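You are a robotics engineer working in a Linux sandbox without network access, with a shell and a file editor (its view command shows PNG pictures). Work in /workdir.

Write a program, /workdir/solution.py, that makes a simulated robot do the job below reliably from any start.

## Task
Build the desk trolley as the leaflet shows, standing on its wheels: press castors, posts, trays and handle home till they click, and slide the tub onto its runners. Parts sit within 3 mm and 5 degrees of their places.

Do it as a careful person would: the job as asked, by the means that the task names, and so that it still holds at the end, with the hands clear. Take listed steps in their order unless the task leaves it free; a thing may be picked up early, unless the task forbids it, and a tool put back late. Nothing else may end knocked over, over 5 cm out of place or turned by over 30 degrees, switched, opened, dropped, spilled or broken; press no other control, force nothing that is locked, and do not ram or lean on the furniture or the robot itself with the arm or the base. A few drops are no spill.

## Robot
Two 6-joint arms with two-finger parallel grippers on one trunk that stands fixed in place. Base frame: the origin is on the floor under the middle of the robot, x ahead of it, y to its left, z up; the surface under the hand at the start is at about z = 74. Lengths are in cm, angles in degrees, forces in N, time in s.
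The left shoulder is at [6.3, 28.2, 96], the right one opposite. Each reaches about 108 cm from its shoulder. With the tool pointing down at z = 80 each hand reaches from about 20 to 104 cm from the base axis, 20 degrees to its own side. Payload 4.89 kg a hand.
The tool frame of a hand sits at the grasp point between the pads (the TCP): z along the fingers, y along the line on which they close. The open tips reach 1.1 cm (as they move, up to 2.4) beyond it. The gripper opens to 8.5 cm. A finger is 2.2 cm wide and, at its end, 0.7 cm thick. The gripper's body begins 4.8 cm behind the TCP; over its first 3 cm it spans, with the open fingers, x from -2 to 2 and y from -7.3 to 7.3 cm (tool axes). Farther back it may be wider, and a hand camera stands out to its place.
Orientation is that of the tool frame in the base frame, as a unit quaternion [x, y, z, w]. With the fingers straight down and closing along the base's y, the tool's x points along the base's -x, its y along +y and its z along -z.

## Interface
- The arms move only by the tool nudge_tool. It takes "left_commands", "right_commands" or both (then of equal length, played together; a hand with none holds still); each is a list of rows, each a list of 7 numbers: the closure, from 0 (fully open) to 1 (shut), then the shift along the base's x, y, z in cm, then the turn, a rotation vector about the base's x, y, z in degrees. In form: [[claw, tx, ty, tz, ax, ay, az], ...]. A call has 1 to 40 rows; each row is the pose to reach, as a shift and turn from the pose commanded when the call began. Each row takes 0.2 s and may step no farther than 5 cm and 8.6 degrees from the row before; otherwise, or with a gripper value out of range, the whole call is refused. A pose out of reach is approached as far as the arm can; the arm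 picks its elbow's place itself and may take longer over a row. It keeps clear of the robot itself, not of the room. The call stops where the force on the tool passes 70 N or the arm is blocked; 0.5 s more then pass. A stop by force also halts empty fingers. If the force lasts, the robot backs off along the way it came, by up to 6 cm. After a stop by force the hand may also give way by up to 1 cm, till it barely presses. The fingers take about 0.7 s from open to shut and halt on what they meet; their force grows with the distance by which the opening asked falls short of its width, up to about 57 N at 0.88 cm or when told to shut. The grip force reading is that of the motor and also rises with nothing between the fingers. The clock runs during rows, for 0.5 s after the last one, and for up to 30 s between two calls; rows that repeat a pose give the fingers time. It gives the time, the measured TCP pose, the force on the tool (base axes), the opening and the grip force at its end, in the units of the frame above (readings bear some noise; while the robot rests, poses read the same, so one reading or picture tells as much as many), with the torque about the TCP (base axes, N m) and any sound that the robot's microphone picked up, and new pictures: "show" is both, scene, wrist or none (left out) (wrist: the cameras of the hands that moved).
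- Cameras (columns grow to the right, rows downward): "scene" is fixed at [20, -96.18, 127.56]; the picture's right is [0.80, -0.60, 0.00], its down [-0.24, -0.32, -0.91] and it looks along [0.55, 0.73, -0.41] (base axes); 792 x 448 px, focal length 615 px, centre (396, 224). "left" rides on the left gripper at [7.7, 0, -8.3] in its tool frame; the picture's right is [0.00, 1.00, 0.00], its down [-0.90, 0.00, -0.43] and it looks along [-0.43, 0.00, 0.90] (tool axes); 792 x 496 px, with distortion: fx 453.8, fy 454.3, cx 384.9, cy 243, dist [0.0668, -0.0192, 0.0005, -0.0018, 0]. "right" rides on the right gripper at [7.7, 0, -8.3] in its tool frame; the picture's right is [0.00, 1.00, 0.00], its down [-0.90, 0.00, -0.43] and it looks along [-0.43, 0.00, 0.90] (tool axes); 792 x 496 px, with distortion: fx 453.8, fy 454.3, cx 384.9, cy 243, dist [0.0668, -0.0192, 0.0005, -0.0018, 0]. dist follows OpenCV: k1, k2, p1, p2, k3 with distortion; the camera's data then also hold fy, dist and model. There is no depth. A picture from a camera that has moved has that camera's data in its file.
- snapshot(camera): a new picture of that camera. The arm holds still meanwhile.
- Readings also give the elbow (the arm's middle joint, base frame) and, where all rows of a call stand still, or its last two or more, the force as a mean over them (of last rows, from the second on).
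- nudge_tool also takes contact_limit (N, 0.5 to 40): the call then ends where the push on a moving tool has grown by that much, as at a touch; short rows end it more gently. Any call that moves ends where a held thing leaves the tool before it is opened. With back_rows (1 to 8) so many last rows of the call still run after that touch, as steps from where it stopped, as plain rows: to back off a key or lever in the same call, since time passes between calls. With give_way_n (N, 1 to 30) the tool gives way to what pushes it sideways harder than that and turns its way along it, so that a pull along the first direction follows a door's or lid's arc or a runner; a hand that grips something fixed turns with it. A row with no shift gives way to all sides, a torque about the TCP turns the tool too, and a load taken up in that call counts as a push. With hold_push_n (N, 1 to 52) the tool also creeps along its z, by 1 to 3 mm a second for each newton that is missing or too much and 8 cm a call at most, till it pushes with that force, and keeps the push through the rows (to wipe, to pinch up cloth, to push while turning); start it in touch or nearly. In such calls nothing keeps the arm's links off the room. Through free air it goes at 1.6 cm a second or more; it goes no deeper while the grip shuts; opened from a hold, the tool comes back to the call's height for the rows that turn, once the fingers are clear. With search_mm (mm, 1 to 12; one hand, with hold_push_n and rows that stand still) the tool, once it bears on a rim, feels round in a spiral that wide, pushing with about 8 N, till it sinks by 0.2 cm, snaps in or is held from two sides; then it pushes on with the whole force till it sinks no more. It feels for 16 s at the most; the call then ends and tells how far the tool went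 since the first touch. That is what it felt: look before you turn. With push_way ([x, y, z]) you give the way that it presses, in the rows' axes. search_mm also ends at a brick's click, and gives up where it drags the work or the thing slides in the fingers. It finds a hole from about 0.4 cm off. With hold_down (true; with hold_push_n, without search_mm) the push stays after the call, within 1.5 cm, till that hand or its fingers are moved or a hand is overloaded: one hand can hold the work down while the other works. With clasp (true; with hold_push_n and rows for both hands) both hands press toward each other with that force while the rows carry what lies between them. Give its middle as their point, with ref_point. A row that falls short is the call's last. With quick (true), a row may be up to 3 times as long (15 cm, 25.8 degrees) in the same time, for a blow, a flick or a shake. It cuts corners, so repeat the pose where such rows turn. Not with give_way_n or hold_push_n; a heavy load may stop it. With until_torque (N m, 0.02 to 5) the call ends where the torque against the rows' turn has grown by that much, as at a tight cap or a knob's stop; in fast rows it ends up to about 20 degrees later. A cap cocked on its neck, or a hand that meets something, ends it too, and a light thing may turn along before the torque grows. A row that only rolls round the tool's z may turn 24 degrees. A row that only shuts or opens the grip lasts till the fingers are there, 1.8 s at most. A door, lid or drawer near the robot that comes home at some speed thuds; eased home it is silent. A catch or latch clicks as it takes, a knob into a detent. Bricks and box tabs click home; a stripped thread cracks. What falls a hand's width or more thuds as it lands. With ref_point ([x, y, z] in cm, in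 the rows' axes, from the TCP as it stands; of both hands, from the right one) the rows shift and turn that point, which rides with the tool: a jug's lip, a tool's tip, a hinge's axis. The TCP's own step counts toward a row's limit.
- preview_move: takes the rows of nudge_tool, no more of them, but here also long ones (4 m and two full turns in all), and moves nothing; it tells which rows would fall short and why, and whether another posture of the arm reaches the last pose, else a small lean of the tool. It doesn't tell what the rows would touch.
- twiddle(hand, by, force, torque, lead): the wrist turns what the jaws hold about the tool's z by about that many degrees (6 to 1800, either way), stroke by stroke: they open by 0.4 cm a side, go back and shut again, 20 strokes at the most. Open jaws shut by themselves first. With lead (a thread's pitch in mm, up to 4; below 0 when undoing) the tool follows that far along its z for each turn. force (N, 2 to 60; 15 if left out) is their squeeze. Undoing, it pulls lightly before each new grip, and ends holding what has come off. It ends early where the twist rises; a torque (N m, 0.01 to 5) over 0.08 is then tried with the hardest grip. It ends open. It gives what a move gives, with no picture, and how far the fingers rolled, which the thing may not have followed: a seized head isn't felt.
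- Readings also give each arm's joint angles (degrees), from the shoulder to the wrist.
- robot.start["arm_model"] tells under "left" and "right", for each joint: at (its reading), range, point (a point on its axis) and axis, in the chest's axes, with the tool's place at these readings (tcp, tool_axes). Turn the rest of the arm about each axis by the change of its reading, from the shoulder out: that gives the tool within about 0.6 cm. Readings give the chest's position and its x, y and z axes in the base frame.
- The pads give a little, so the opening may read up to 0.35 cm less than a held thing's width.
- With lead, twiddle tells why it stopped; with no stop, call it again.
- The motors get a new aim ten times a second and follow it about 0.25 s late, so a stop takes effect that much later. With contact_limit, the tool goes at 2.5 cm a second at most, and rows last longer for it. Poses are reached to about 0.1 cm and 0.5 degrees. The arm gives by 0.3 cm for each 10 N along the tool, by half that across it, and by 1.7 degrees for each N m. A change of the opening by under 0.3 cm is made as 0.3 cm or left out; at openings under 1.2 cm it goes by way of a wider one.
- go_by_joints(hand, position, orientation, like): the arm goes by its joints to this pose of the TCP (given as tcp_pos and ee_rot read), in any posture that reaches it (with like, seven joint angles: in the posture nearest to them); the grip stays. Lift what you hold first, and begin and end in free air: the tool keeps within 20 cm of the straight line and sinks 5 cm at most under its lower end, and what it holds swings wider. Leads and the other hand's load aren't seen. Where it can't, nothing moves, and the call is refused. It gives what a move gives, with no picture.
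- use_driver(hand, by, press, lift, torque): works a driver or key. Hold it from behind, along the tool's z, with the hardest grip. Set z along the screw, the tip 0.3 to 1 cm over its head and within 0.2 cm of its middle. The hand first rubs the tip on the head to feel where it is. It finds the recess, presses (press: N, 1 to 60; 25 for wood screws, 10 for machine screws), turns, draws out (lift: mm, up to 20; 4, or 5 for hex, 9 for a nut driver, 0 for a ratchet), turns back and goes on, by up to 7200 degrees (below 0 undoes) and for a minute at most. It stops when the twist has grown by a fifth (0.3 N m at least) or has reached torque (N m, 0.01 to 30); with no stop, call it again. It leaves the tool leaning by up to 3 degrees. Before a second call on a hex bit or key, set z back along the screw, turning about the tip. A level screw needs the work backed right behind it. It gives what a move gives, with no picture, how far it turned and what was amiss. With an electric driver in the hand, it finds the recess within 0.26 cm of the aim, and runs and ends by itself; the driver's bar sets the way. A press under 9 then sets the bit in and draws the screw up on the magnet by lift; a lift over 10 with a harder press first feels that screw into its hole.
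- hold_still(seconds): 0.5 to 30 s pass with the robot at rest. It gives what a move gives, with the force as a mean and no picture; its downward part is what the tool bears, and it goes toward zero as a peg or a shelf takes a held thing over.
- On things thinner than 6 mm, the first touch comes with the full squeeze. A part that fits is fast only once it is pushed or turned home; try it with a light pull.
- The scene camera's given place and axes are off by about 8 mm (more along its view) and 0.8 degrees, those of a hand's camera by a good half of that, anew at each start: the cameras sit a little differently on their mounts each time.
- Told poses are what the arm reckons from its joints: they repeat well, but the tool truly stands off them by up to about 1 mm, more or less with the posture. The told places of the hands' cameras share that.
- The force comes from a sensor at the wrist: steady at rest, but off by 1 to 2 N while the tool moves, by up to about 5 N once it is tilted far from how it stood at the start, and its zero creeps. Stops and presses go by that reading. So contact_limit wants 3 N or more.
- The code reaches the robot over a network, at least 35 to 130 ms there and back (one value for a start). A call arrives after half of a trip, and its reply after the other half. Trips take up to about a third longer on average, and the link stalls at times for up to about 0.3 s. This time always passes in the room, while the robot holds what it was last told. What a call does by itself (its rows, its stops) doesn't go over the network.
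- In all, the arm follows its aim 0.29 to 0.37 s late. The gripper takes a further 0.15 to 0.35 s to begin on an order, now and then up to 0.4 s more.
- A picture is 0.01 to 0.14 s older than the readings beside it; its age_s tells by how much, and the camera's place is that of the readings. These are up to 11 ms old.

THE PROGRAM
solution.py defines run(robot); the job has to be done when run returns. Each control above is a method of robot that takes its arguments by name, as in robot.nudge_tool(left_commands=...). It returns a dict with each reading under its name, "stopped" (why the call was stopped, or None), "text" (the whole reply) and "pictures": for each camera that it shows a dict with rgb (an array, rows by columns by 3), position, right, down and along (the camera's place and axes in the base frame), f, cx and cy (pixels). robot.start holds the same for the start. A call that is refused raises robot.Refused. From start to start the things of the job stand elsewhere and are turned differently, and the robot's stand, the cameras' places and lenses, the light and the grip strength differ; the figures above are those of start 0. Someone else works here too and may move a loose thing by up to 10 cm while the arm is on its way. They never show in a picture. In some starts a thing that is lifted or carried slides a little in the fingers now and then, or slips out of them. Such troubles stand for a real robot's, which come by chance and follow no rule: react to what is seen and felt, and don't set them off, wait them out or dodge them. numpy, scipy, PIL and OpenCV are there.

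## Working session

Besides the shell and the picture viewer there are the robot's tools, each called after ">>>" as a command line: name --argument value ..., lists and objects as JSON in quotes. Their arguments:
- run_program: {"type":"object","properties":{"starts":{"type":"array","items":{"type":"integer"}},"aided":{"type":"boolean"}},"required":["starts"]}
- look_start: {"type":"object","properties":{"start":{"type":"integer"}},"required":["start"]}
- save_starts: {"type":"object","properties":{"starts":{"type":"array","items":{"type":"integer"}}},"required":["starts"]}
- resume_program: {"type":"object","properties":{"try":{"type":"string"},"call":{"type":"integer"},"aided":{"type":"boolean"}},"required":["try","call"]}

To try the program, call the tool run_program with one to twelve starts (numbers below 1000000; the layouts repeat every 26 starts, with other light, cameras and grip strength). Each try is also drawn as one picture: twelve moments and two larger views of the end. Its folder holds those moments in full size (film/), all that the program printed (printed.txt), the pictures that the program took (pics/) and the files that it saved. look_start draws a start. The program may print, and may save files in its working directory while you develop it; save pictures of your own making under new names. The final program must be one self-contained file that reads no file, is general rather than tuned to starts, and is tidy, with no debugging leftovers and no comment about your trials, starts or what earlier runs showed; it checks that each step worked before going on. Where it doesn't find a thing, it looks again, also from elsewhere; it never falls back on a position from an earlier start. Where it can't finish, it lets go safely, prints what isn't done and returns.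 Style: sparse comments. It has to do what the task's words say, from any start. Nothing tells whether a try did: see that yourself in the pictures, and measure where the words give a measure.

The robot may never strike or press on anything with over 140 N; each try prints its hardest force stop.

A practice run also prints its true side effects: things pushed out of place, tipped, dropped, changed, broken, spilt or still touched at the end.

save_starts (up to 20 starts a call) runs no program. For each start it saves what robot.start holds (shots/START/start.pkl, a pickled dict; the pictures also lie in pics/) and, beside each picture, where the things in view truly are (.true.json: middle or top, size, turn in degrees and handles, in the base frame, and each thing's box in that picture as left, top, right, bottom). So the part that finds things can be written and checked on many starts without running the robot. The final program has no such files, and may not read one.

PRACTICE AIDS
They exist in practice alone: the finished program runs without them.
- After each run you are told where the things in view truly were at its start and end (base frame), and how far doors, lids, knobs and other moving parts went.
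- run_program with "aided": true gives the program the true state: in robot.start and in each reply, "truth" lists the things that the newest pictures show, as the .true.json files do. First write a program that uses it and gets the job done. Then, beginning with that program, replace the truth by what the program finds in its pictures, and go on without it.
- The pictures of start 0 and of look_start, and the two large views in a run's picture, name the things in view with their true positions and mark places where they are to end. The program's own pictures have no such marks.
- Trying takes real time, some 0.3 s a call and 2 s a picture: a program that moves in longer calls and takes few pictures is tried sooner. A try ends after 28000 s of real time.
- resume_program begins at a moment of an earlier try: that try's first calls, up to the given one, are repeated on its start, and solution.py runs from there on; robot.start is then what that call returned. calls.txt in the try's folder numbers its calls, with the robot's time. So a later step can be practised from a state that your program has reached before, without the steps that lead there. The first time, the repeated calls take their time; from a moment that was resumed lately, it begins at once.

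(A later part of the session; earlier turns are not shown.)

```bash
cd /workdir && ls && wc -l src/* && ls runs | tail -20
```

```text
dev
pics
runs
shots
solution.py
src
start0
tmp
   109 src/a_geom.py
   141 src/b_shape.py
    90 src/c_kin.py
   241 src/d_vision.py
   154 src/e_parts.py
   267 src/f_robot.py
   291 src/g_find.py
   212 src/h_look.py
   296 src/i_grasp.py
   485 src/j_job.py
  2286 total
044_start9
045_start0
045_start15
045_start16
045_start17
045_start18
045_start19
045_start20
045_start21
045_start22
045_start23
045_start24
045_start25
046_start4
047_start21
047_start25
047_start4
047_start5
047_start8
047_start9
```

```bash
cd /workdir && cat src/f_robot.py
```

```text
# ---------------------------------------------------------------- moving

OPEN = 8.5
TRUNK, FOREARM_END = (22.8, 30), 7.0
LINK_RADII = np.array([8.9, 5.7, 6.7, 5.7, 5.4])
LINK, ALONG = portions(np.array([5, 1, 7, 3, 3]))
ALONG = ALONG + 0.5 / np.bincount(LINK)[LINK, None]
LINK_BALLS = np.eye(6)[LINK] * (1 - ALONG) + np.eye(6)[LINK + 1] * ALONG


def backed(T, by):
    return shifted(T, -by * T[:3, 2])


def nearest(P, r, things, care):
    """For each set of balls, its least distance from the things, up to care."""
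    lo, hi = (P - r[:, None]).min(1), (P + r[:, None]).max(1)
    least = np.full(len(P), float(care))
    for thing in things:
        corners = thing.corners()
        near = ((lo < corners.max(0) + care) & (hi > corners.min(0) - care)).all(1)
        if near.any():
            least[near] = np.minimum(least[near], (thing.distance(P[near], r + care) - r).min(1))
    return least


def room_for(thing, poses, things, care=3.0):
    poses = np.asarray(poses)
    P = thing.balls[:, :3] @ poses[:, :3, :3].transpose(0, 2, 1) + poses[:, None, :3, 3]
    return nearest(P, thing.balls[:, 3], [other for other in things if other is not thing], care)


class Arm:
    def __init__(self, name):
        self.name, self.side = name, 1 if name == "left" else -1
        self.camera = Camera()
        self.claw, self.aim, self.short = 0.0, None, False
        self.grasp = self.load = self.hold = self.lay = None
        self.held_width = self.swing = 0.0

    def read(self, reply):
        get = lambda key: reply[self.name + "_" + key]
        self.T = pose(Rotation.from_quat(get("ee_rot")).as_matrix(), get("tcp_pos"))
        self.force, self.width = np.array(get("ft_force")), float(get("grip_width"))
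        if self.load:
            self.load.T = self.T @ self.hold

    @property
    def gap(self):
        return round(max(self.width, 0.0), 1)

    @property
    def shoulder(self):
        return SHOULDER * (1, -self.side, 1)

    @property
    def rest(self):
        return pose(leaning(-10 * self.side, 10), (46, 46 * self.side, 104))

    def bearing(self, point):
        return heading(point - self.shoulder)

    def reaches(self, poses):
        return leeway(joints(self.side, poses)) >= 0

    def strain(self, poses):
        """A cost that grows toward the joint limits, and is infinite at them."""
        spare = leeway(joints(self.side, poses))
        return np.where(spare > 2, np.maximum(1 - spare / 15, 0) ** 2, np.inf)

    def things(self, T=None, width=None):
        """The hand and the links as things in the other arm's way."""
        T = self.T if T is None else T
        points = skeleton(self.side, joints(self.side, [T]))[1][0]
        links = Shape()
        for a, b, r in zip(points, points[1:], LINK_RADII):
            links.rod(a - 0.85 * r * unit(b - a), b + 0.85 * r * unit(b - a), r)
        return [Thing("hand", hand_shape(self.gap if width is None else width), T), Thing("links", links, np.eye(4))]


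class Mover:
    """The two arms among the things on the table."""

    def __init__(self, robot):
        self.robot = robot
        self.left, self.right = self.arms = [Arm(name) for name in HANDS]
        self.things = []
        self.snapped = False
        self.random = np.random.default_rng(1)
        self.read(robot.start)
        for arm in self.arms:
            arm.aim = arm.T

    def other(self, arm):
        return self.right if arm is self.left else self.left

    def read(self, reply):
        for arm in self.arms:
            arm.read(reply)
        self.snapped |= any(line.startswith("heard") and ("snap" in line or "click" in line)
                            for line in reply["text"].split("\n"))
        for arm in self.arms:
            if arm.load and arm.width < 0.6 * arm.held_width:
                name, arm.load = arm.load.name, None
                raise Trouble(f"the {name} slipped out of the fingers")

    def pause(self):
        self.read(self.robot.hold_still(seconds=0.5))

    def look(self, arm):
        picture = self.robot.snapshot(camera=arm.name)["pictures"][arm.name]
        screens = [(hand_shape(arm.gap, False), arm.T)] + [thing.body for thing in self.other(arm).things()]
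        return View(picture, arm.camera, screens)

    def follow(self, arm, poses, **options):
        """Runs through the poses; gives the reason if it was stopped."""
        poses = list(poses)
        while poses:
            rows = []
            for T in poses[:40]:
                row = np.concatenate([[arm.claw], T[:3, 3] - arm.aim[:3, 3], turn_vector(T[:3, :3] @ arm.aim[:3, :3].T)])
                if rows and (np.linalg.norm(row[4:] - rows[-1][4:]) > 8.4 or np.linalg.norm(row[4:]) > 150):
                    break
                rows.append(row)
            try:
                reply = self.robot.nudge_tool(**{arm.name + "_commands": np.array(rows).tolist()}, **options)
            except self.robot.Refused as refusal:
                raise Trouble(f"a move was refused: {refusal}")
            aim, poses = poses[len(rows) - 1], poses[len(rows):]
            arm.read(reply)
            arm.short = "out of reach" in reply["text"] and max(apart(arm.T, aim)) > 0.8
            stopped = reply["stopped"] or arm.short and "out of reach"
            arm.aim = arm.T if stopped else aim
            self.read(reply)
            if stopped:
                return stopped

    def slide(self, arm, T, step=3.0, touch=None):
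        """Straight to T. With touch, only till the push has grown by so much; tells whether it got there."""
        options = {"contact_limit": touch} if touch else {}
        for _ in range(3):
            stopped = self.follow(arm, [*course(arm.side, arm.aim, T, step), T], **options)
            if not stopped or "left the tool" not in stopped:
                break
        return not stopped

    def shift(self, arm, by, step=3.0, touch=None):
        return self.slide(arm, shifted(arm.aim, by), step, touch)

    def settle(self, arm, goal, touch=None):
        """In free air: to goal as the joints read it. Tells whether the hand is there."""
        for _ in range(3):
            far, bent = apart(arm.T, goal)
            arm.aim = arm.T
            if far < 0.04 and bent < 0.2:
                return True
            if not self.slide(arm, goal, 1.5, touch if far > 0.3 else None):
                return False
        far, bent = apart(arm.T, goal)
        return far < 0.2 and bent < 1.0

    def relax(self, arm):
        """Takes the push off without moving."""
        self.slide(arm, arm.T)

    def spread(self, arm, width):
        claw = float(np.clip(1 - width / OPEN, 0, 1))
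        if claw != arm.claw:
            arm.claw = claw
            for _ in range(4):
                before = arm.width
                self.follow(arm, [arm.aim] * 3)
                if abs(arm.width - before) < 0.05 or abs(arm.width - width) < 0.15:
                    break

    def around(self, arm, skip=()):
        """The things in an arm's way; skip may name the other arm too."""
        other = self.other(arm)
        return [thing for thing in self.things if thing not in skip] + ([] if other in skip else other.things())

    def clearance(self, arm, poses, things=None, width=None, care=3.0):
        """How near the arm comes to the things, for each pose; -99 where it can't be had. With no width: as it is now."""
        poses, things = np.asarray(poses), self.around(arm) if things is None else things
        q = joints(arm.side, poses)
        corners = skeleton(arm.side, q)[1]
        good = (leeway(q) >= 0) & ((corners[:, -1, 0] > TRUNK[0]) | (np.abs(corners[:, -1, 1]) > TRUNK[1]))
        result = np.full(len(poses), -99.0)
        balls = filling(hand_shape(arm.gap if width is None else width), 0.3)
        if arm.load and width is None:
            balls = np.vstack([balls, np.column_stack([apply(arm.hold, arm.load.balls[:, :3]), arm.load.balls[:, 3]])])
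        if good.any():
            P = balls[:, :3] @ poses[good, :3, :3].transpose(0, 2, 1) + poses[good, None, :3, 3]
            folded = (np.linalg.norm(P - corners[good, None, 3], axis=2) - balls[:, 3]).min(1) < FOREARM_END
            P = np.concatenate([P, LINK_BALLS @ corners[good]], 1)
            r = np.concatenate([balls[:, 3], LINK_RADII[LINK]])
            result[good] = np.where(folded, -99, nearest(P, r, [thing for thing in things if thing is not arm.load], care))
        return result

    def drawn_in(self, arm, T):
        """The pose moved toward the shoulder till it is in reach."""
        toward = unit((arm.shoulder - T[:3, 3]) * (1, 1, 0))
        poses = [shifted(T, toward * d) for d in range(0, 40, 2)]
        return poses[int(np.argmax(arm.reaches(poses)))]

    def routes(self, arm, A, B):
        yield [B]
        high = max(A[2, 3], B[2, 3])
        for rise in (0, 4, 8, 13, 19, 26, 34):
            up, over = (self.drawn_in(arm, shifted(T, (high + rise - T[2, 3]) * Z)) for T in (A, B))
            yield [up, over, B]
        middle = course(arm.side, A, B, 4.0)
        back = [shifted(backed(T, 5), 5 * Z) for T in (A, B)]
        aside = lambda T, far: shifted(T, far * self.random.uniform((-1, -0.4, -0.2), (0.4, 1, 1)) * (1, arm.side, 1))
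        for k in range(60):
            via = aside(middle[self.random.integers(len(middle))], 28)
            yield [back[0], via, back[1], B] if k % 2 else [via, B]
        for k in range(120):
            yield [aside(A, 25), *[aside(arm.rest, 12)] * (k % 2), aside(B, 20), B]

    def route(self, arm, goal, things):
        """Stops on a way to goal that keeps well off the things, and the poses along it."""
        start = arm.aim
        ends = self.clearance(arm, [start, goal], things)
        best = -np.inf, None, None
        for stops in self.routes(arm, start, goal) if ends[1] >= 0 else ():
            stops = [b for a, b in zip([start] + stops, stops) if max(apart(a, b)) > 0.01 or b is goal]
            path = np.concatenate([course(arm.side, a, b, 2.0) for a, b in zip([start] + stops, stops)])
            q = joints(arm.side, [start, *path])
            if np.abs(np.diff(q, axis=0)).max() > 25 or leeway(q).min() < min(leeway(q)[0], 0) - 2:
                continue
            if arm.load and path[:, 0, 3].min() < min(start[0, 3], goal[0, 3], self.table.edge + 8) - 1:
                continue
            near = [np.linalg.norm(path[:, :3, 3] - T[:3, 3], axis=1) for T in (start, goal)]
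            wanted = np.minimum(2.0, np.minimum(*(np.clip(c, -1, 2) - 0.25 + 0.12 * d for c, d in zip(ends, near))))
            room = self.clearance(arm, path, things)
            room[room < -90] = 2.0
            if (room - wanted).min() > best[0] and room.min() > min(ends[0] - 0.1, 0.3):
                best = (room - wanted).min(), stops, path
            if best[0] >= 0:
                break
        return best[1:]

    def travel(self, arm, goal, make_way=True):
        """To goal through free air; an idle other arm goes out of the way first."""
        other = self.other(arm)
        if make_way and not other.grasp:
            path = self.route(arm, goal, self.around(arm, [other]))[1]
            if path is not None and np.abs(self.clearance(arm, path, other.things(), care=4)).min() < 3:
                self.park(other)
        for last in (False, True):
            stops = self.route(arm, goal, self.around(arm))[0]
            if stops and all(self.slide(arm, T, 3.0 if arm.load else 4.5) for T in stops):
                break
            if stops and not arm.short:
                raise Trouble("the arm met something on its way")
            if last or other.grasp or not make_way:
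                raise Trouble("there is no free way for the arm")
            self.park(other)
        if apart(arm.T, goal)[0] > 0.2 or apart(arm.T, goal)[1] > 0.7:
            self.pause()
        arm.aim = arm.T

    def park(self, arm):
        for up in (0, 8, 16):
            T = shifted(arm.rest, up * Z)
            if self.clearance(arm, [T])[0] > 2:
                return self.travel(arm, T, False) if apart(arm.T, T)[0] > 1 else None
```

```bash
cd /workdir && cat src/a_geom.py src/b_shape.py src/c_kin.py
```

```text
"""Builds the desk trolley: castors, posts, shelf, posts, top, handle, tub."""
import collections
import contextlib
import copy
import functools
import heapq
import itertools
import math

import cv2
import numpy as np
from scipy.ndimage import gaussian_filter
from scipy.spatial.transform import Rotation

HANDS = ("left", "right")
X, Y, Z = np.eye(3)
DOWN = np.diag([-1.0, 1.0, -1.0])
MIRROR = np.diag([1.0, -1.0, 1.0])
TABLE = 74.0


class Trouble(Exception):
    """A step could not be done."""


# ---------------------------------------------------------------- geometry

def unit(v):
    v = np.asarray(v, float)
    return v / np.maximum(np.linalg.norm(v, axis=-1, keepdims=True), 1e-12)


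def turn(axis, degrees):
    return cv2.Rodrigues(unit(axis) * np.radians(degrees))[0]


def turn_vector(R):
    return np.degrees(Rotation.from_matrix(R).as_rotvec())


def angle(a, b):
    return np.degrees(np.arccos(np.clip(unit(a) @ unit(b), -1, 1)))


def heading(v):
    return np.degrees(np.arctan2(v[1], v[0]))


def wrap(degrees, period=360):
    return (degrees + period / 2) % period - period / 2


def pose(R=None, p=(0, 0, 0)):
    T = np.eye(4)
    T[:3, 3] = p
    if R is not None:
        T[:3, :3] = R
    return T


def flat(x, y, z, yaw):
    return pose(turn(Z, yaw), (x, y, z))


def inv(T):
    return pose(T[:3, :3].T, -T[:3, :3].T @ T[:3, 3])


def apply(T, P):
    return np.asarray(P, float) @ T[:3, :3].T + T[:3, 3]


def shifted(T, d):
    return pose(T[:3, :3], T[:3, 3] + d)


def swung(T, R, about):
    return pose(R @ T[:3, :3], R @ (T[:3, 3] - about) + about)


def frame(z, y):
    """Axes with the given z, and y as near as can be to the given one."""
    z = unit(z)
    x = unit(np.cross(y, z))
    return np.column_stack([x, np.cross(z, x), z])


def across(axis):
    return frame(axis, X if abs(unit(axis)[0]) < 0.8 else Y)


def align(a, b):
    """The least turn that takes direction a to b."""
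    axis = np.cross(unit(a), unit(b))
    return turn(axis if np.linalg.norm(axis) > 1e-9 else across(a)[:, 0], angle(a, b))


def apart(A, B):
    cos = (np.trace(A[:3, :3].T @ B[:3, :3]) - 1) / 2
    return np.linalg.norm(A[:3, 3] - B[:3, 3]), np.degrees(np.arccos(np.clip(cos, -1, 1)))



def straight(A, B, step):
    """Poses from after A up to B."""
    far, bent = apart(A, B)
    swing = np.radians(turn_vector(B[:3, :3] @ A[:3, :3].T))
    n = int(max(1, np.ceil(far / step), np.ceil(bent / 3)))
    return [pose(cv2.Rodrigues(t * swing)[0] @ A[:3, :3], A[:3, 3] + t * (B[:3, 3] - A[:3, 3])) for t in np.arange(1, n + 1) / n]

# ---------------------------------------------------------------- shapes

def portions(counts):
    """For items cut into so many pieces: each piece's item, and its middle from 0 to 1."""
    counts = counts.astype(int)
    k = np.repeat(np.arange(len(counts)), counts)
    return k, ((np.arange(len(k)) - (np.cumsum(counts) - counts)[k] + 0.5) / counts[k])[:, None]


class Shape:
    """A union of boxes and rods, with the edges that a camera sees of it."""

    def __init__(self):
        self.boxes, self.rods, self.lines, self.rings, self.tubes = [], [], [], [], []

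    def box(self, lo, hi, edges=1.0):
        lo, hi = np.minimum(lo, hi).astype(float), np.maximum(lo, hi).astype(float)
        self.boxes.append(((lo + hi) / 2, (hi - lo) / 2))
        corners = np.array(list(itertools.product(*zip(lo, hi))))
        if edges:
            for i, j in itertools.combinations(range(8), 2):
                if i ^ j in (1, 2, 4):
                    self.line(corners[i], corners[j], edges)
        return self

    def rod(self, a, b, r, edges=1.0, caps=(1.0, 1.0), r_end=None):
        a, b = np.array(a, float), np.array(b, float)
        r_end = r if r_end is None else r_end
        self.rods.append((a, b, min(r, r_end)))
        if edges:
            self.tubes.append((a, b, r, r_end, edges))
        for centre, radius, weight in ((a, r, caps[0]), (b, r_end, caps[1])):
            if weight:
                self.ring(centre, b - a, radius, weight)
        return self

    def rounded(self, a, b, inward, r, weight=0.2):
        """An edge from a to b that is rounded off; inward is the sum of its faces' inward normals."""
        self.tubes.append((a + r * inward, b + r * inward, r, r, 1.0))
        return self.line(a + 0.3 * r * inward, b + 0.3 * r * inward, weight)

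    def line(self, a, b, weight=1.0):
        self.lines.append((np.array(a, float), np.array(b, float), weight))
        return self

    def ring(self, centre, axis, r, weight=1.0):
        self.rings.append((np.array(centre, float), across(axis), r, weight))
        return self

    def add(self, other, by):
        self.boxes += [(centre + by, half) for centre, half in other.boxes]
        self.rings += [(centre + by, *rest) for centre, *rest in other.rings]
        for kind in ("rods", "lines", "tubes"):
            getattr(self, kind).extend((a + by, b + by, *rest) for a, b, *rest in getattr(other, kind))
        return self

    def bounds(self, R=np.eye(3)):
        ends = [R @ centre + k * np.abs(R) @ half for centre, half in self.boxes for k in (-1, 1)]
        for a, b, r in self.rods:
            ends += [R @ p + k * r * np.sqrt(1.0001 - (R @ unit(b - a)) ** 2) for p in (a, b) for k in (-1, 1)]
        return np.min(ends, 0), np.max(ends, 0)

    def balls(self, least=0.3):
        """Rows of x, y, z, radius that together fill the shape."""
        found = []
        for centre, half in self.boxes:
            r = max(half.min(), least)
            inner = np.maximum(half - r, 0)
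            grid = [np.linspace(-h, h, 1 + int(np.ceil(1.3 * h / r))) for h in inner]
            found += [(*(centre + p), r) for p in itertools.product(*grid)]
        for a, b, r in self.rods:
            length = np.linalg.norm(b - a)
            inner = max(length / 2 - 0.7 * r, 0)
            found += [(*((a + b) / 2 + t * unit(b - a)), r) for t in np.linspace(-inner, inner, 1 + int(np.ceil(2 * inner / r)))]
        return np.array(found)

    def edges(self, eye, step):
        """Points, tangents and weights of the edges that are in sight from eye."""
        found = []
        lines = [np.array(k) for k in zip(*self.lines)] or [np.zeros((0, 3)), np.zeros((0, 3)), np.zeros(0)]
        if self.tubes:
            a, b, ra, rb, weight = (np.array(k) for k in zip(*self.tubes))
            axis = unit(b - a)
            up = ((eye - a) * axis).sum(1)
            off = eye - a - axis * up[:, None]
            cos = ((ra + (rb - ra) * up / np.linalg.norm(b - a, axis=1)) / (np.linalg.norm(off, axis=1) + 1e-9))[:, None]
            for side in (-1, 1):
                n = unit(off) * cos + side * np.cross(axis, unit(off)) * np.sqrt(np.maximum(1 - cos * cos, 0))
                new = a + ra[:, None] * n, b + rb[:, None] * n, weight
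                lines = [np.concatenate([old, k[np.abs(cos[:, 0]) < 0.95]]) for old, k in zip(lines, new)]
        a, b, weight = lines
        k, t = portions(np.maximum(1, np.linalg.norm(b - a, axis=1) / step))
        found.append((a[k] + (b - a)[k] * t, unit(b - a)[k], weight[k]))
        if self.rings:
            centre, R, r, weight = (np.array(k) for k in zip(*self.rings))
            k, t = portions(np.maximum(14, 2 * np.pi * r / step))
            cos, sin = np.cos(2 * np.pi * t), np.sin(2 * np.pi * t)
            found.append((centre[k] + r[k, None] * (cos * R[k, :, 0] + sin * R[k, :, 1]),
                          cos * R[k, :, 1] - sin * R[k, :, 0], weight[k]))
        P, along, weight = (np.concatenate(k) for k in zip(*found))
        seen = ~self.hides(eye, P + 0.04 * unit(eye - P), -0.02)
        return P[seen], along[seen], weight[seen]

    def hides(self, eye, P, grow=0.0):
        """Whether the shape lies between eye and each point."""
        D = np.ascontiguousarray((P - eye).T) + 1e-9
        hit = np.zeros(len(P), bool)
        for centre, half in self.boxes:
            t0, t1 = (centre - half - grow - eye)[:, None] / D, (centre + half + grow - eye)[:, None] / D
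            enter, leave = np.minimum(t0, t1).max(0), np.maximum(t0, t1).min(0)
            hit |= (enter < leave) & (enter < 1) & (leave > 0)
        squares = (D * D).sum(0)
        for a, b, r in self.rods:
            length, o = math.dist(a, b), eye - a
            axis = (b - a) / length
            da, oa = axis @ D + 1e-12, o @ axis
            A, B = squares - da * da + 1e-9, o @ D - oa * da
            disc = B * B - A * (o @ o - oa * oa - (r + grow) ** 2)
            near = np.nonzero(disc > 0)[0]
            if len(near):
                A, B, da, root = A[near], B[near], da[near], np.sqrt(disc[near])
                t0, t1 = (-grow - oa) / da, (length + grow - oa) / da
                enter = np.maximum((-B - root) / A, np.minimum(t0, t1))
                leave = np.minimum((-B + root) / A, np.maximum(t0, t1))
                hit[near] |= (enter < leave) & (enter < 1) & (leave > 0)
        return hit

    def distance(self, P):
        """Signed distance of each point from the shape."""
        best = np.full(len(P), np.inf)
        parts = [np.abs(P - centre) - half for centre, half in self.boxes]
        for a, b, r in self.rods:
            length, axis = np.linalg.norm(b - a), unit(b - a)
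            h = (P - a) @ axis
            radial = np.linalg.norm(P - a - h[:, None] * axis, axis=1)
            parts.append(np.column_stack([radial - r, np.abs(h - length / 2) - length / 2]))
        for q in parts:
            best = np.minimum(best, np.linalg.norm(np.maximum(q, 0), axis=1) + np.minimum(q.max(1), 0))
        return best

# ---------------------------------------------------------------- the arms' joints

SHOULDER = np.array([6.0, -42.0, 96.0])
UPPER_ARM, FOREARM, WRIST_SIDE, WRIST_LINK, TOOL_LENGTH = 42.5, 39.2, 13.4, 10.0, 24.2
JOINT_LOW = np.array([-165, -90, 14, -61, 12, -171.0])
JOINT_HIGH = np.array([165, 107, 159, 269, 165, 171.0])
LENS = pose(turn(Y, -25.4) @ turn(Z, 90), (7.68, 0, -8.29))


def mirrored(side, T):
    """The left arm is the right one's mirror image."""
    M = pose(MIRROR)
    return M @ T @ M if side > 0 else np.asarray(T)


def turns(k, degrees):
    c, s = np.cos(np.radians(degrees)), np.sin(np.radians(degrees))
    R = np.tile(np.eye(3), (len(c), 1, 1))
    i, j = (k + 1) % 3, (k + 2) % 3
    R[:, i, i], R[:, i, j], R[:, j, i], R[:, j, j] = c, -s, s, c
    return R


def joints(side, poses):
    """Joint angles for tool poses; a pose out of reach gives the stretched arm."""
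    T = mirrored(side, np.asarray(poses))
    w = T[:, :3, 3] - TOOL_LENGTH * T[:, :3, 2] - SHOULDER
    rho = np.maximum(np.hypot(w[:, 0], w[:, 1]), WRIST_SIDE + 0.1)
    pan = np.degrees(np.arctan2(w[:, 1], w[:, 0]) - np.arcsin(WRIST_SIDE / rho))
    M = turns(2, -pan) @ T[:, :3, :3] @ DOWN
    pitch = np.arctan2(M[:, 0, 2], M[:, 2, 2])
    r = np.sqrt(rho ** 2 - WRIST_SIDE ** 2) - WRIST_LINK * np.cos(pitch)
    z = w[:, 2] + WRIST_LINK * np.sin(pitch)
    elbow = np.arccos(np.clip((r * r + z * z - UPPER_ARM ** 2 - FOREARM ** 2) / (2 * UPPER_ARM * FOREARM), -1, 1))
    lift = np.arctan2(r, z) - np.arctan2(FOREARM * np.sin(elbow), UPPER_ARM + FOREARM * np.cos(elbow))
    rest = [lift, elbow, lift + elbow - pitch, np.arccos(np.clip(-M[:, 1, 2], -1, 1)),
            -np.arctan2(M[:, 1, 0], M[:, 1, 1])]
    return np.column_stack([pan, np.degrees(rest).T])


def leeway(q):
    """Degrees to the nearest joint limit; below 0 where the pose can't be had."""
    return np.minimum(q - JOINT_LOW, JOINT_HIGH - q).min(-1)


def skeleton(side, q):
    """Tool poses, and the corners of the arm from the shoulder to the wrist, for joint angles."""
    a, b = np.radians(q[:, 1]), np.radians(q[:, 1] + q[:, 2])
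    pan, pitch = turns(2, q[:, 0]), turns(1, q[:, 1] + q[:, 2] - q[:, 3])
    elbow = UPPER_ARM * np.column_stack([np.sin(a), 0 * a, np.cos(a)])
    end = elbow + FOREARM * np.column_stack([np.sin(b), 0 * b, np.cos(b)])
    side_step = WRIST_SIDE * Y
    points = np.stack([0 * elbow + side_step, elbow + side_step, elbow, end, end + side_step,
                       end + side_step + WRIST_LINK * pitch[:, :, 0]], 1)
    points = points @ pan.transpose(0, 2, 1) + SHOULDER
    T = np.tile(np.eye(4), (len(q), 1, 1))
    T[:, :3, :3] = pan @ pitch @ turns(0, 90 - q[:, 4]) @ DOWN @ turns(2, q[:, 5])
    T[:, :3, 3] = points[:, -1] + TOOL_LENGTH * T[:, :3, 2]
    return mirrored(side, T), points * (1, -side, 1)


def course(side, A, B, step):
    """Poses on a straight line from A to B, turning the way that the joints allow."""
    qa, qb = joints(side, [A, B])
    far, bent = apart(A, B)
    plain = bent < 25 and abs(qb[5] - qa[5]) < 120
    n = int(max(1, np.ceil(far / step), np.ceil(bent / 6.5)))
    while True:
        t = np.linspace(0, 1, n + 1)[:, None]
        T = skeleton(side, qa + (qb - qa) * t)[0]
        if plain:
            T[:, :3, :3] = Rotation.from_rotvec(t * np.radians(turn_vector(B[:3, :3] @ A[:3, :3].T))).as_matrix() @ A[:3, :3]
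        T[:, :3, 3] = A[:3, 3] + (B[:3, 3] - A[:3, 3]) * t
        T[0], T[-1] = A, B
        worst = max(apart(*pair)[1] for pair in zip(T, T[1:]))
        if worst < 7:
            return T[1:]
        n = int(np.ceil(n * worst / 6.5))


def leaning(yaw, lean=0.0):
    """Tool axes with the fingers down, then leant toward yaw; the camera is on the other side."""
    return turn(Z, yaw) @ turn(Y, -lean) @ DOWN


def sighting(point, distance, yaw, pitch, roll=0.0):
    """The tool pose whose camera has the point in view, clear of the fingers."""
    axes = turn(Z, yaw) @ turn(Y, -pitch) @ turn(Z, roll)
    R = axes @ turn(Y, 25.4 - 5) @ DOWN
    return pose(R, point + axes[:, 2] * distance - R @ LENS[:3, 3])
```

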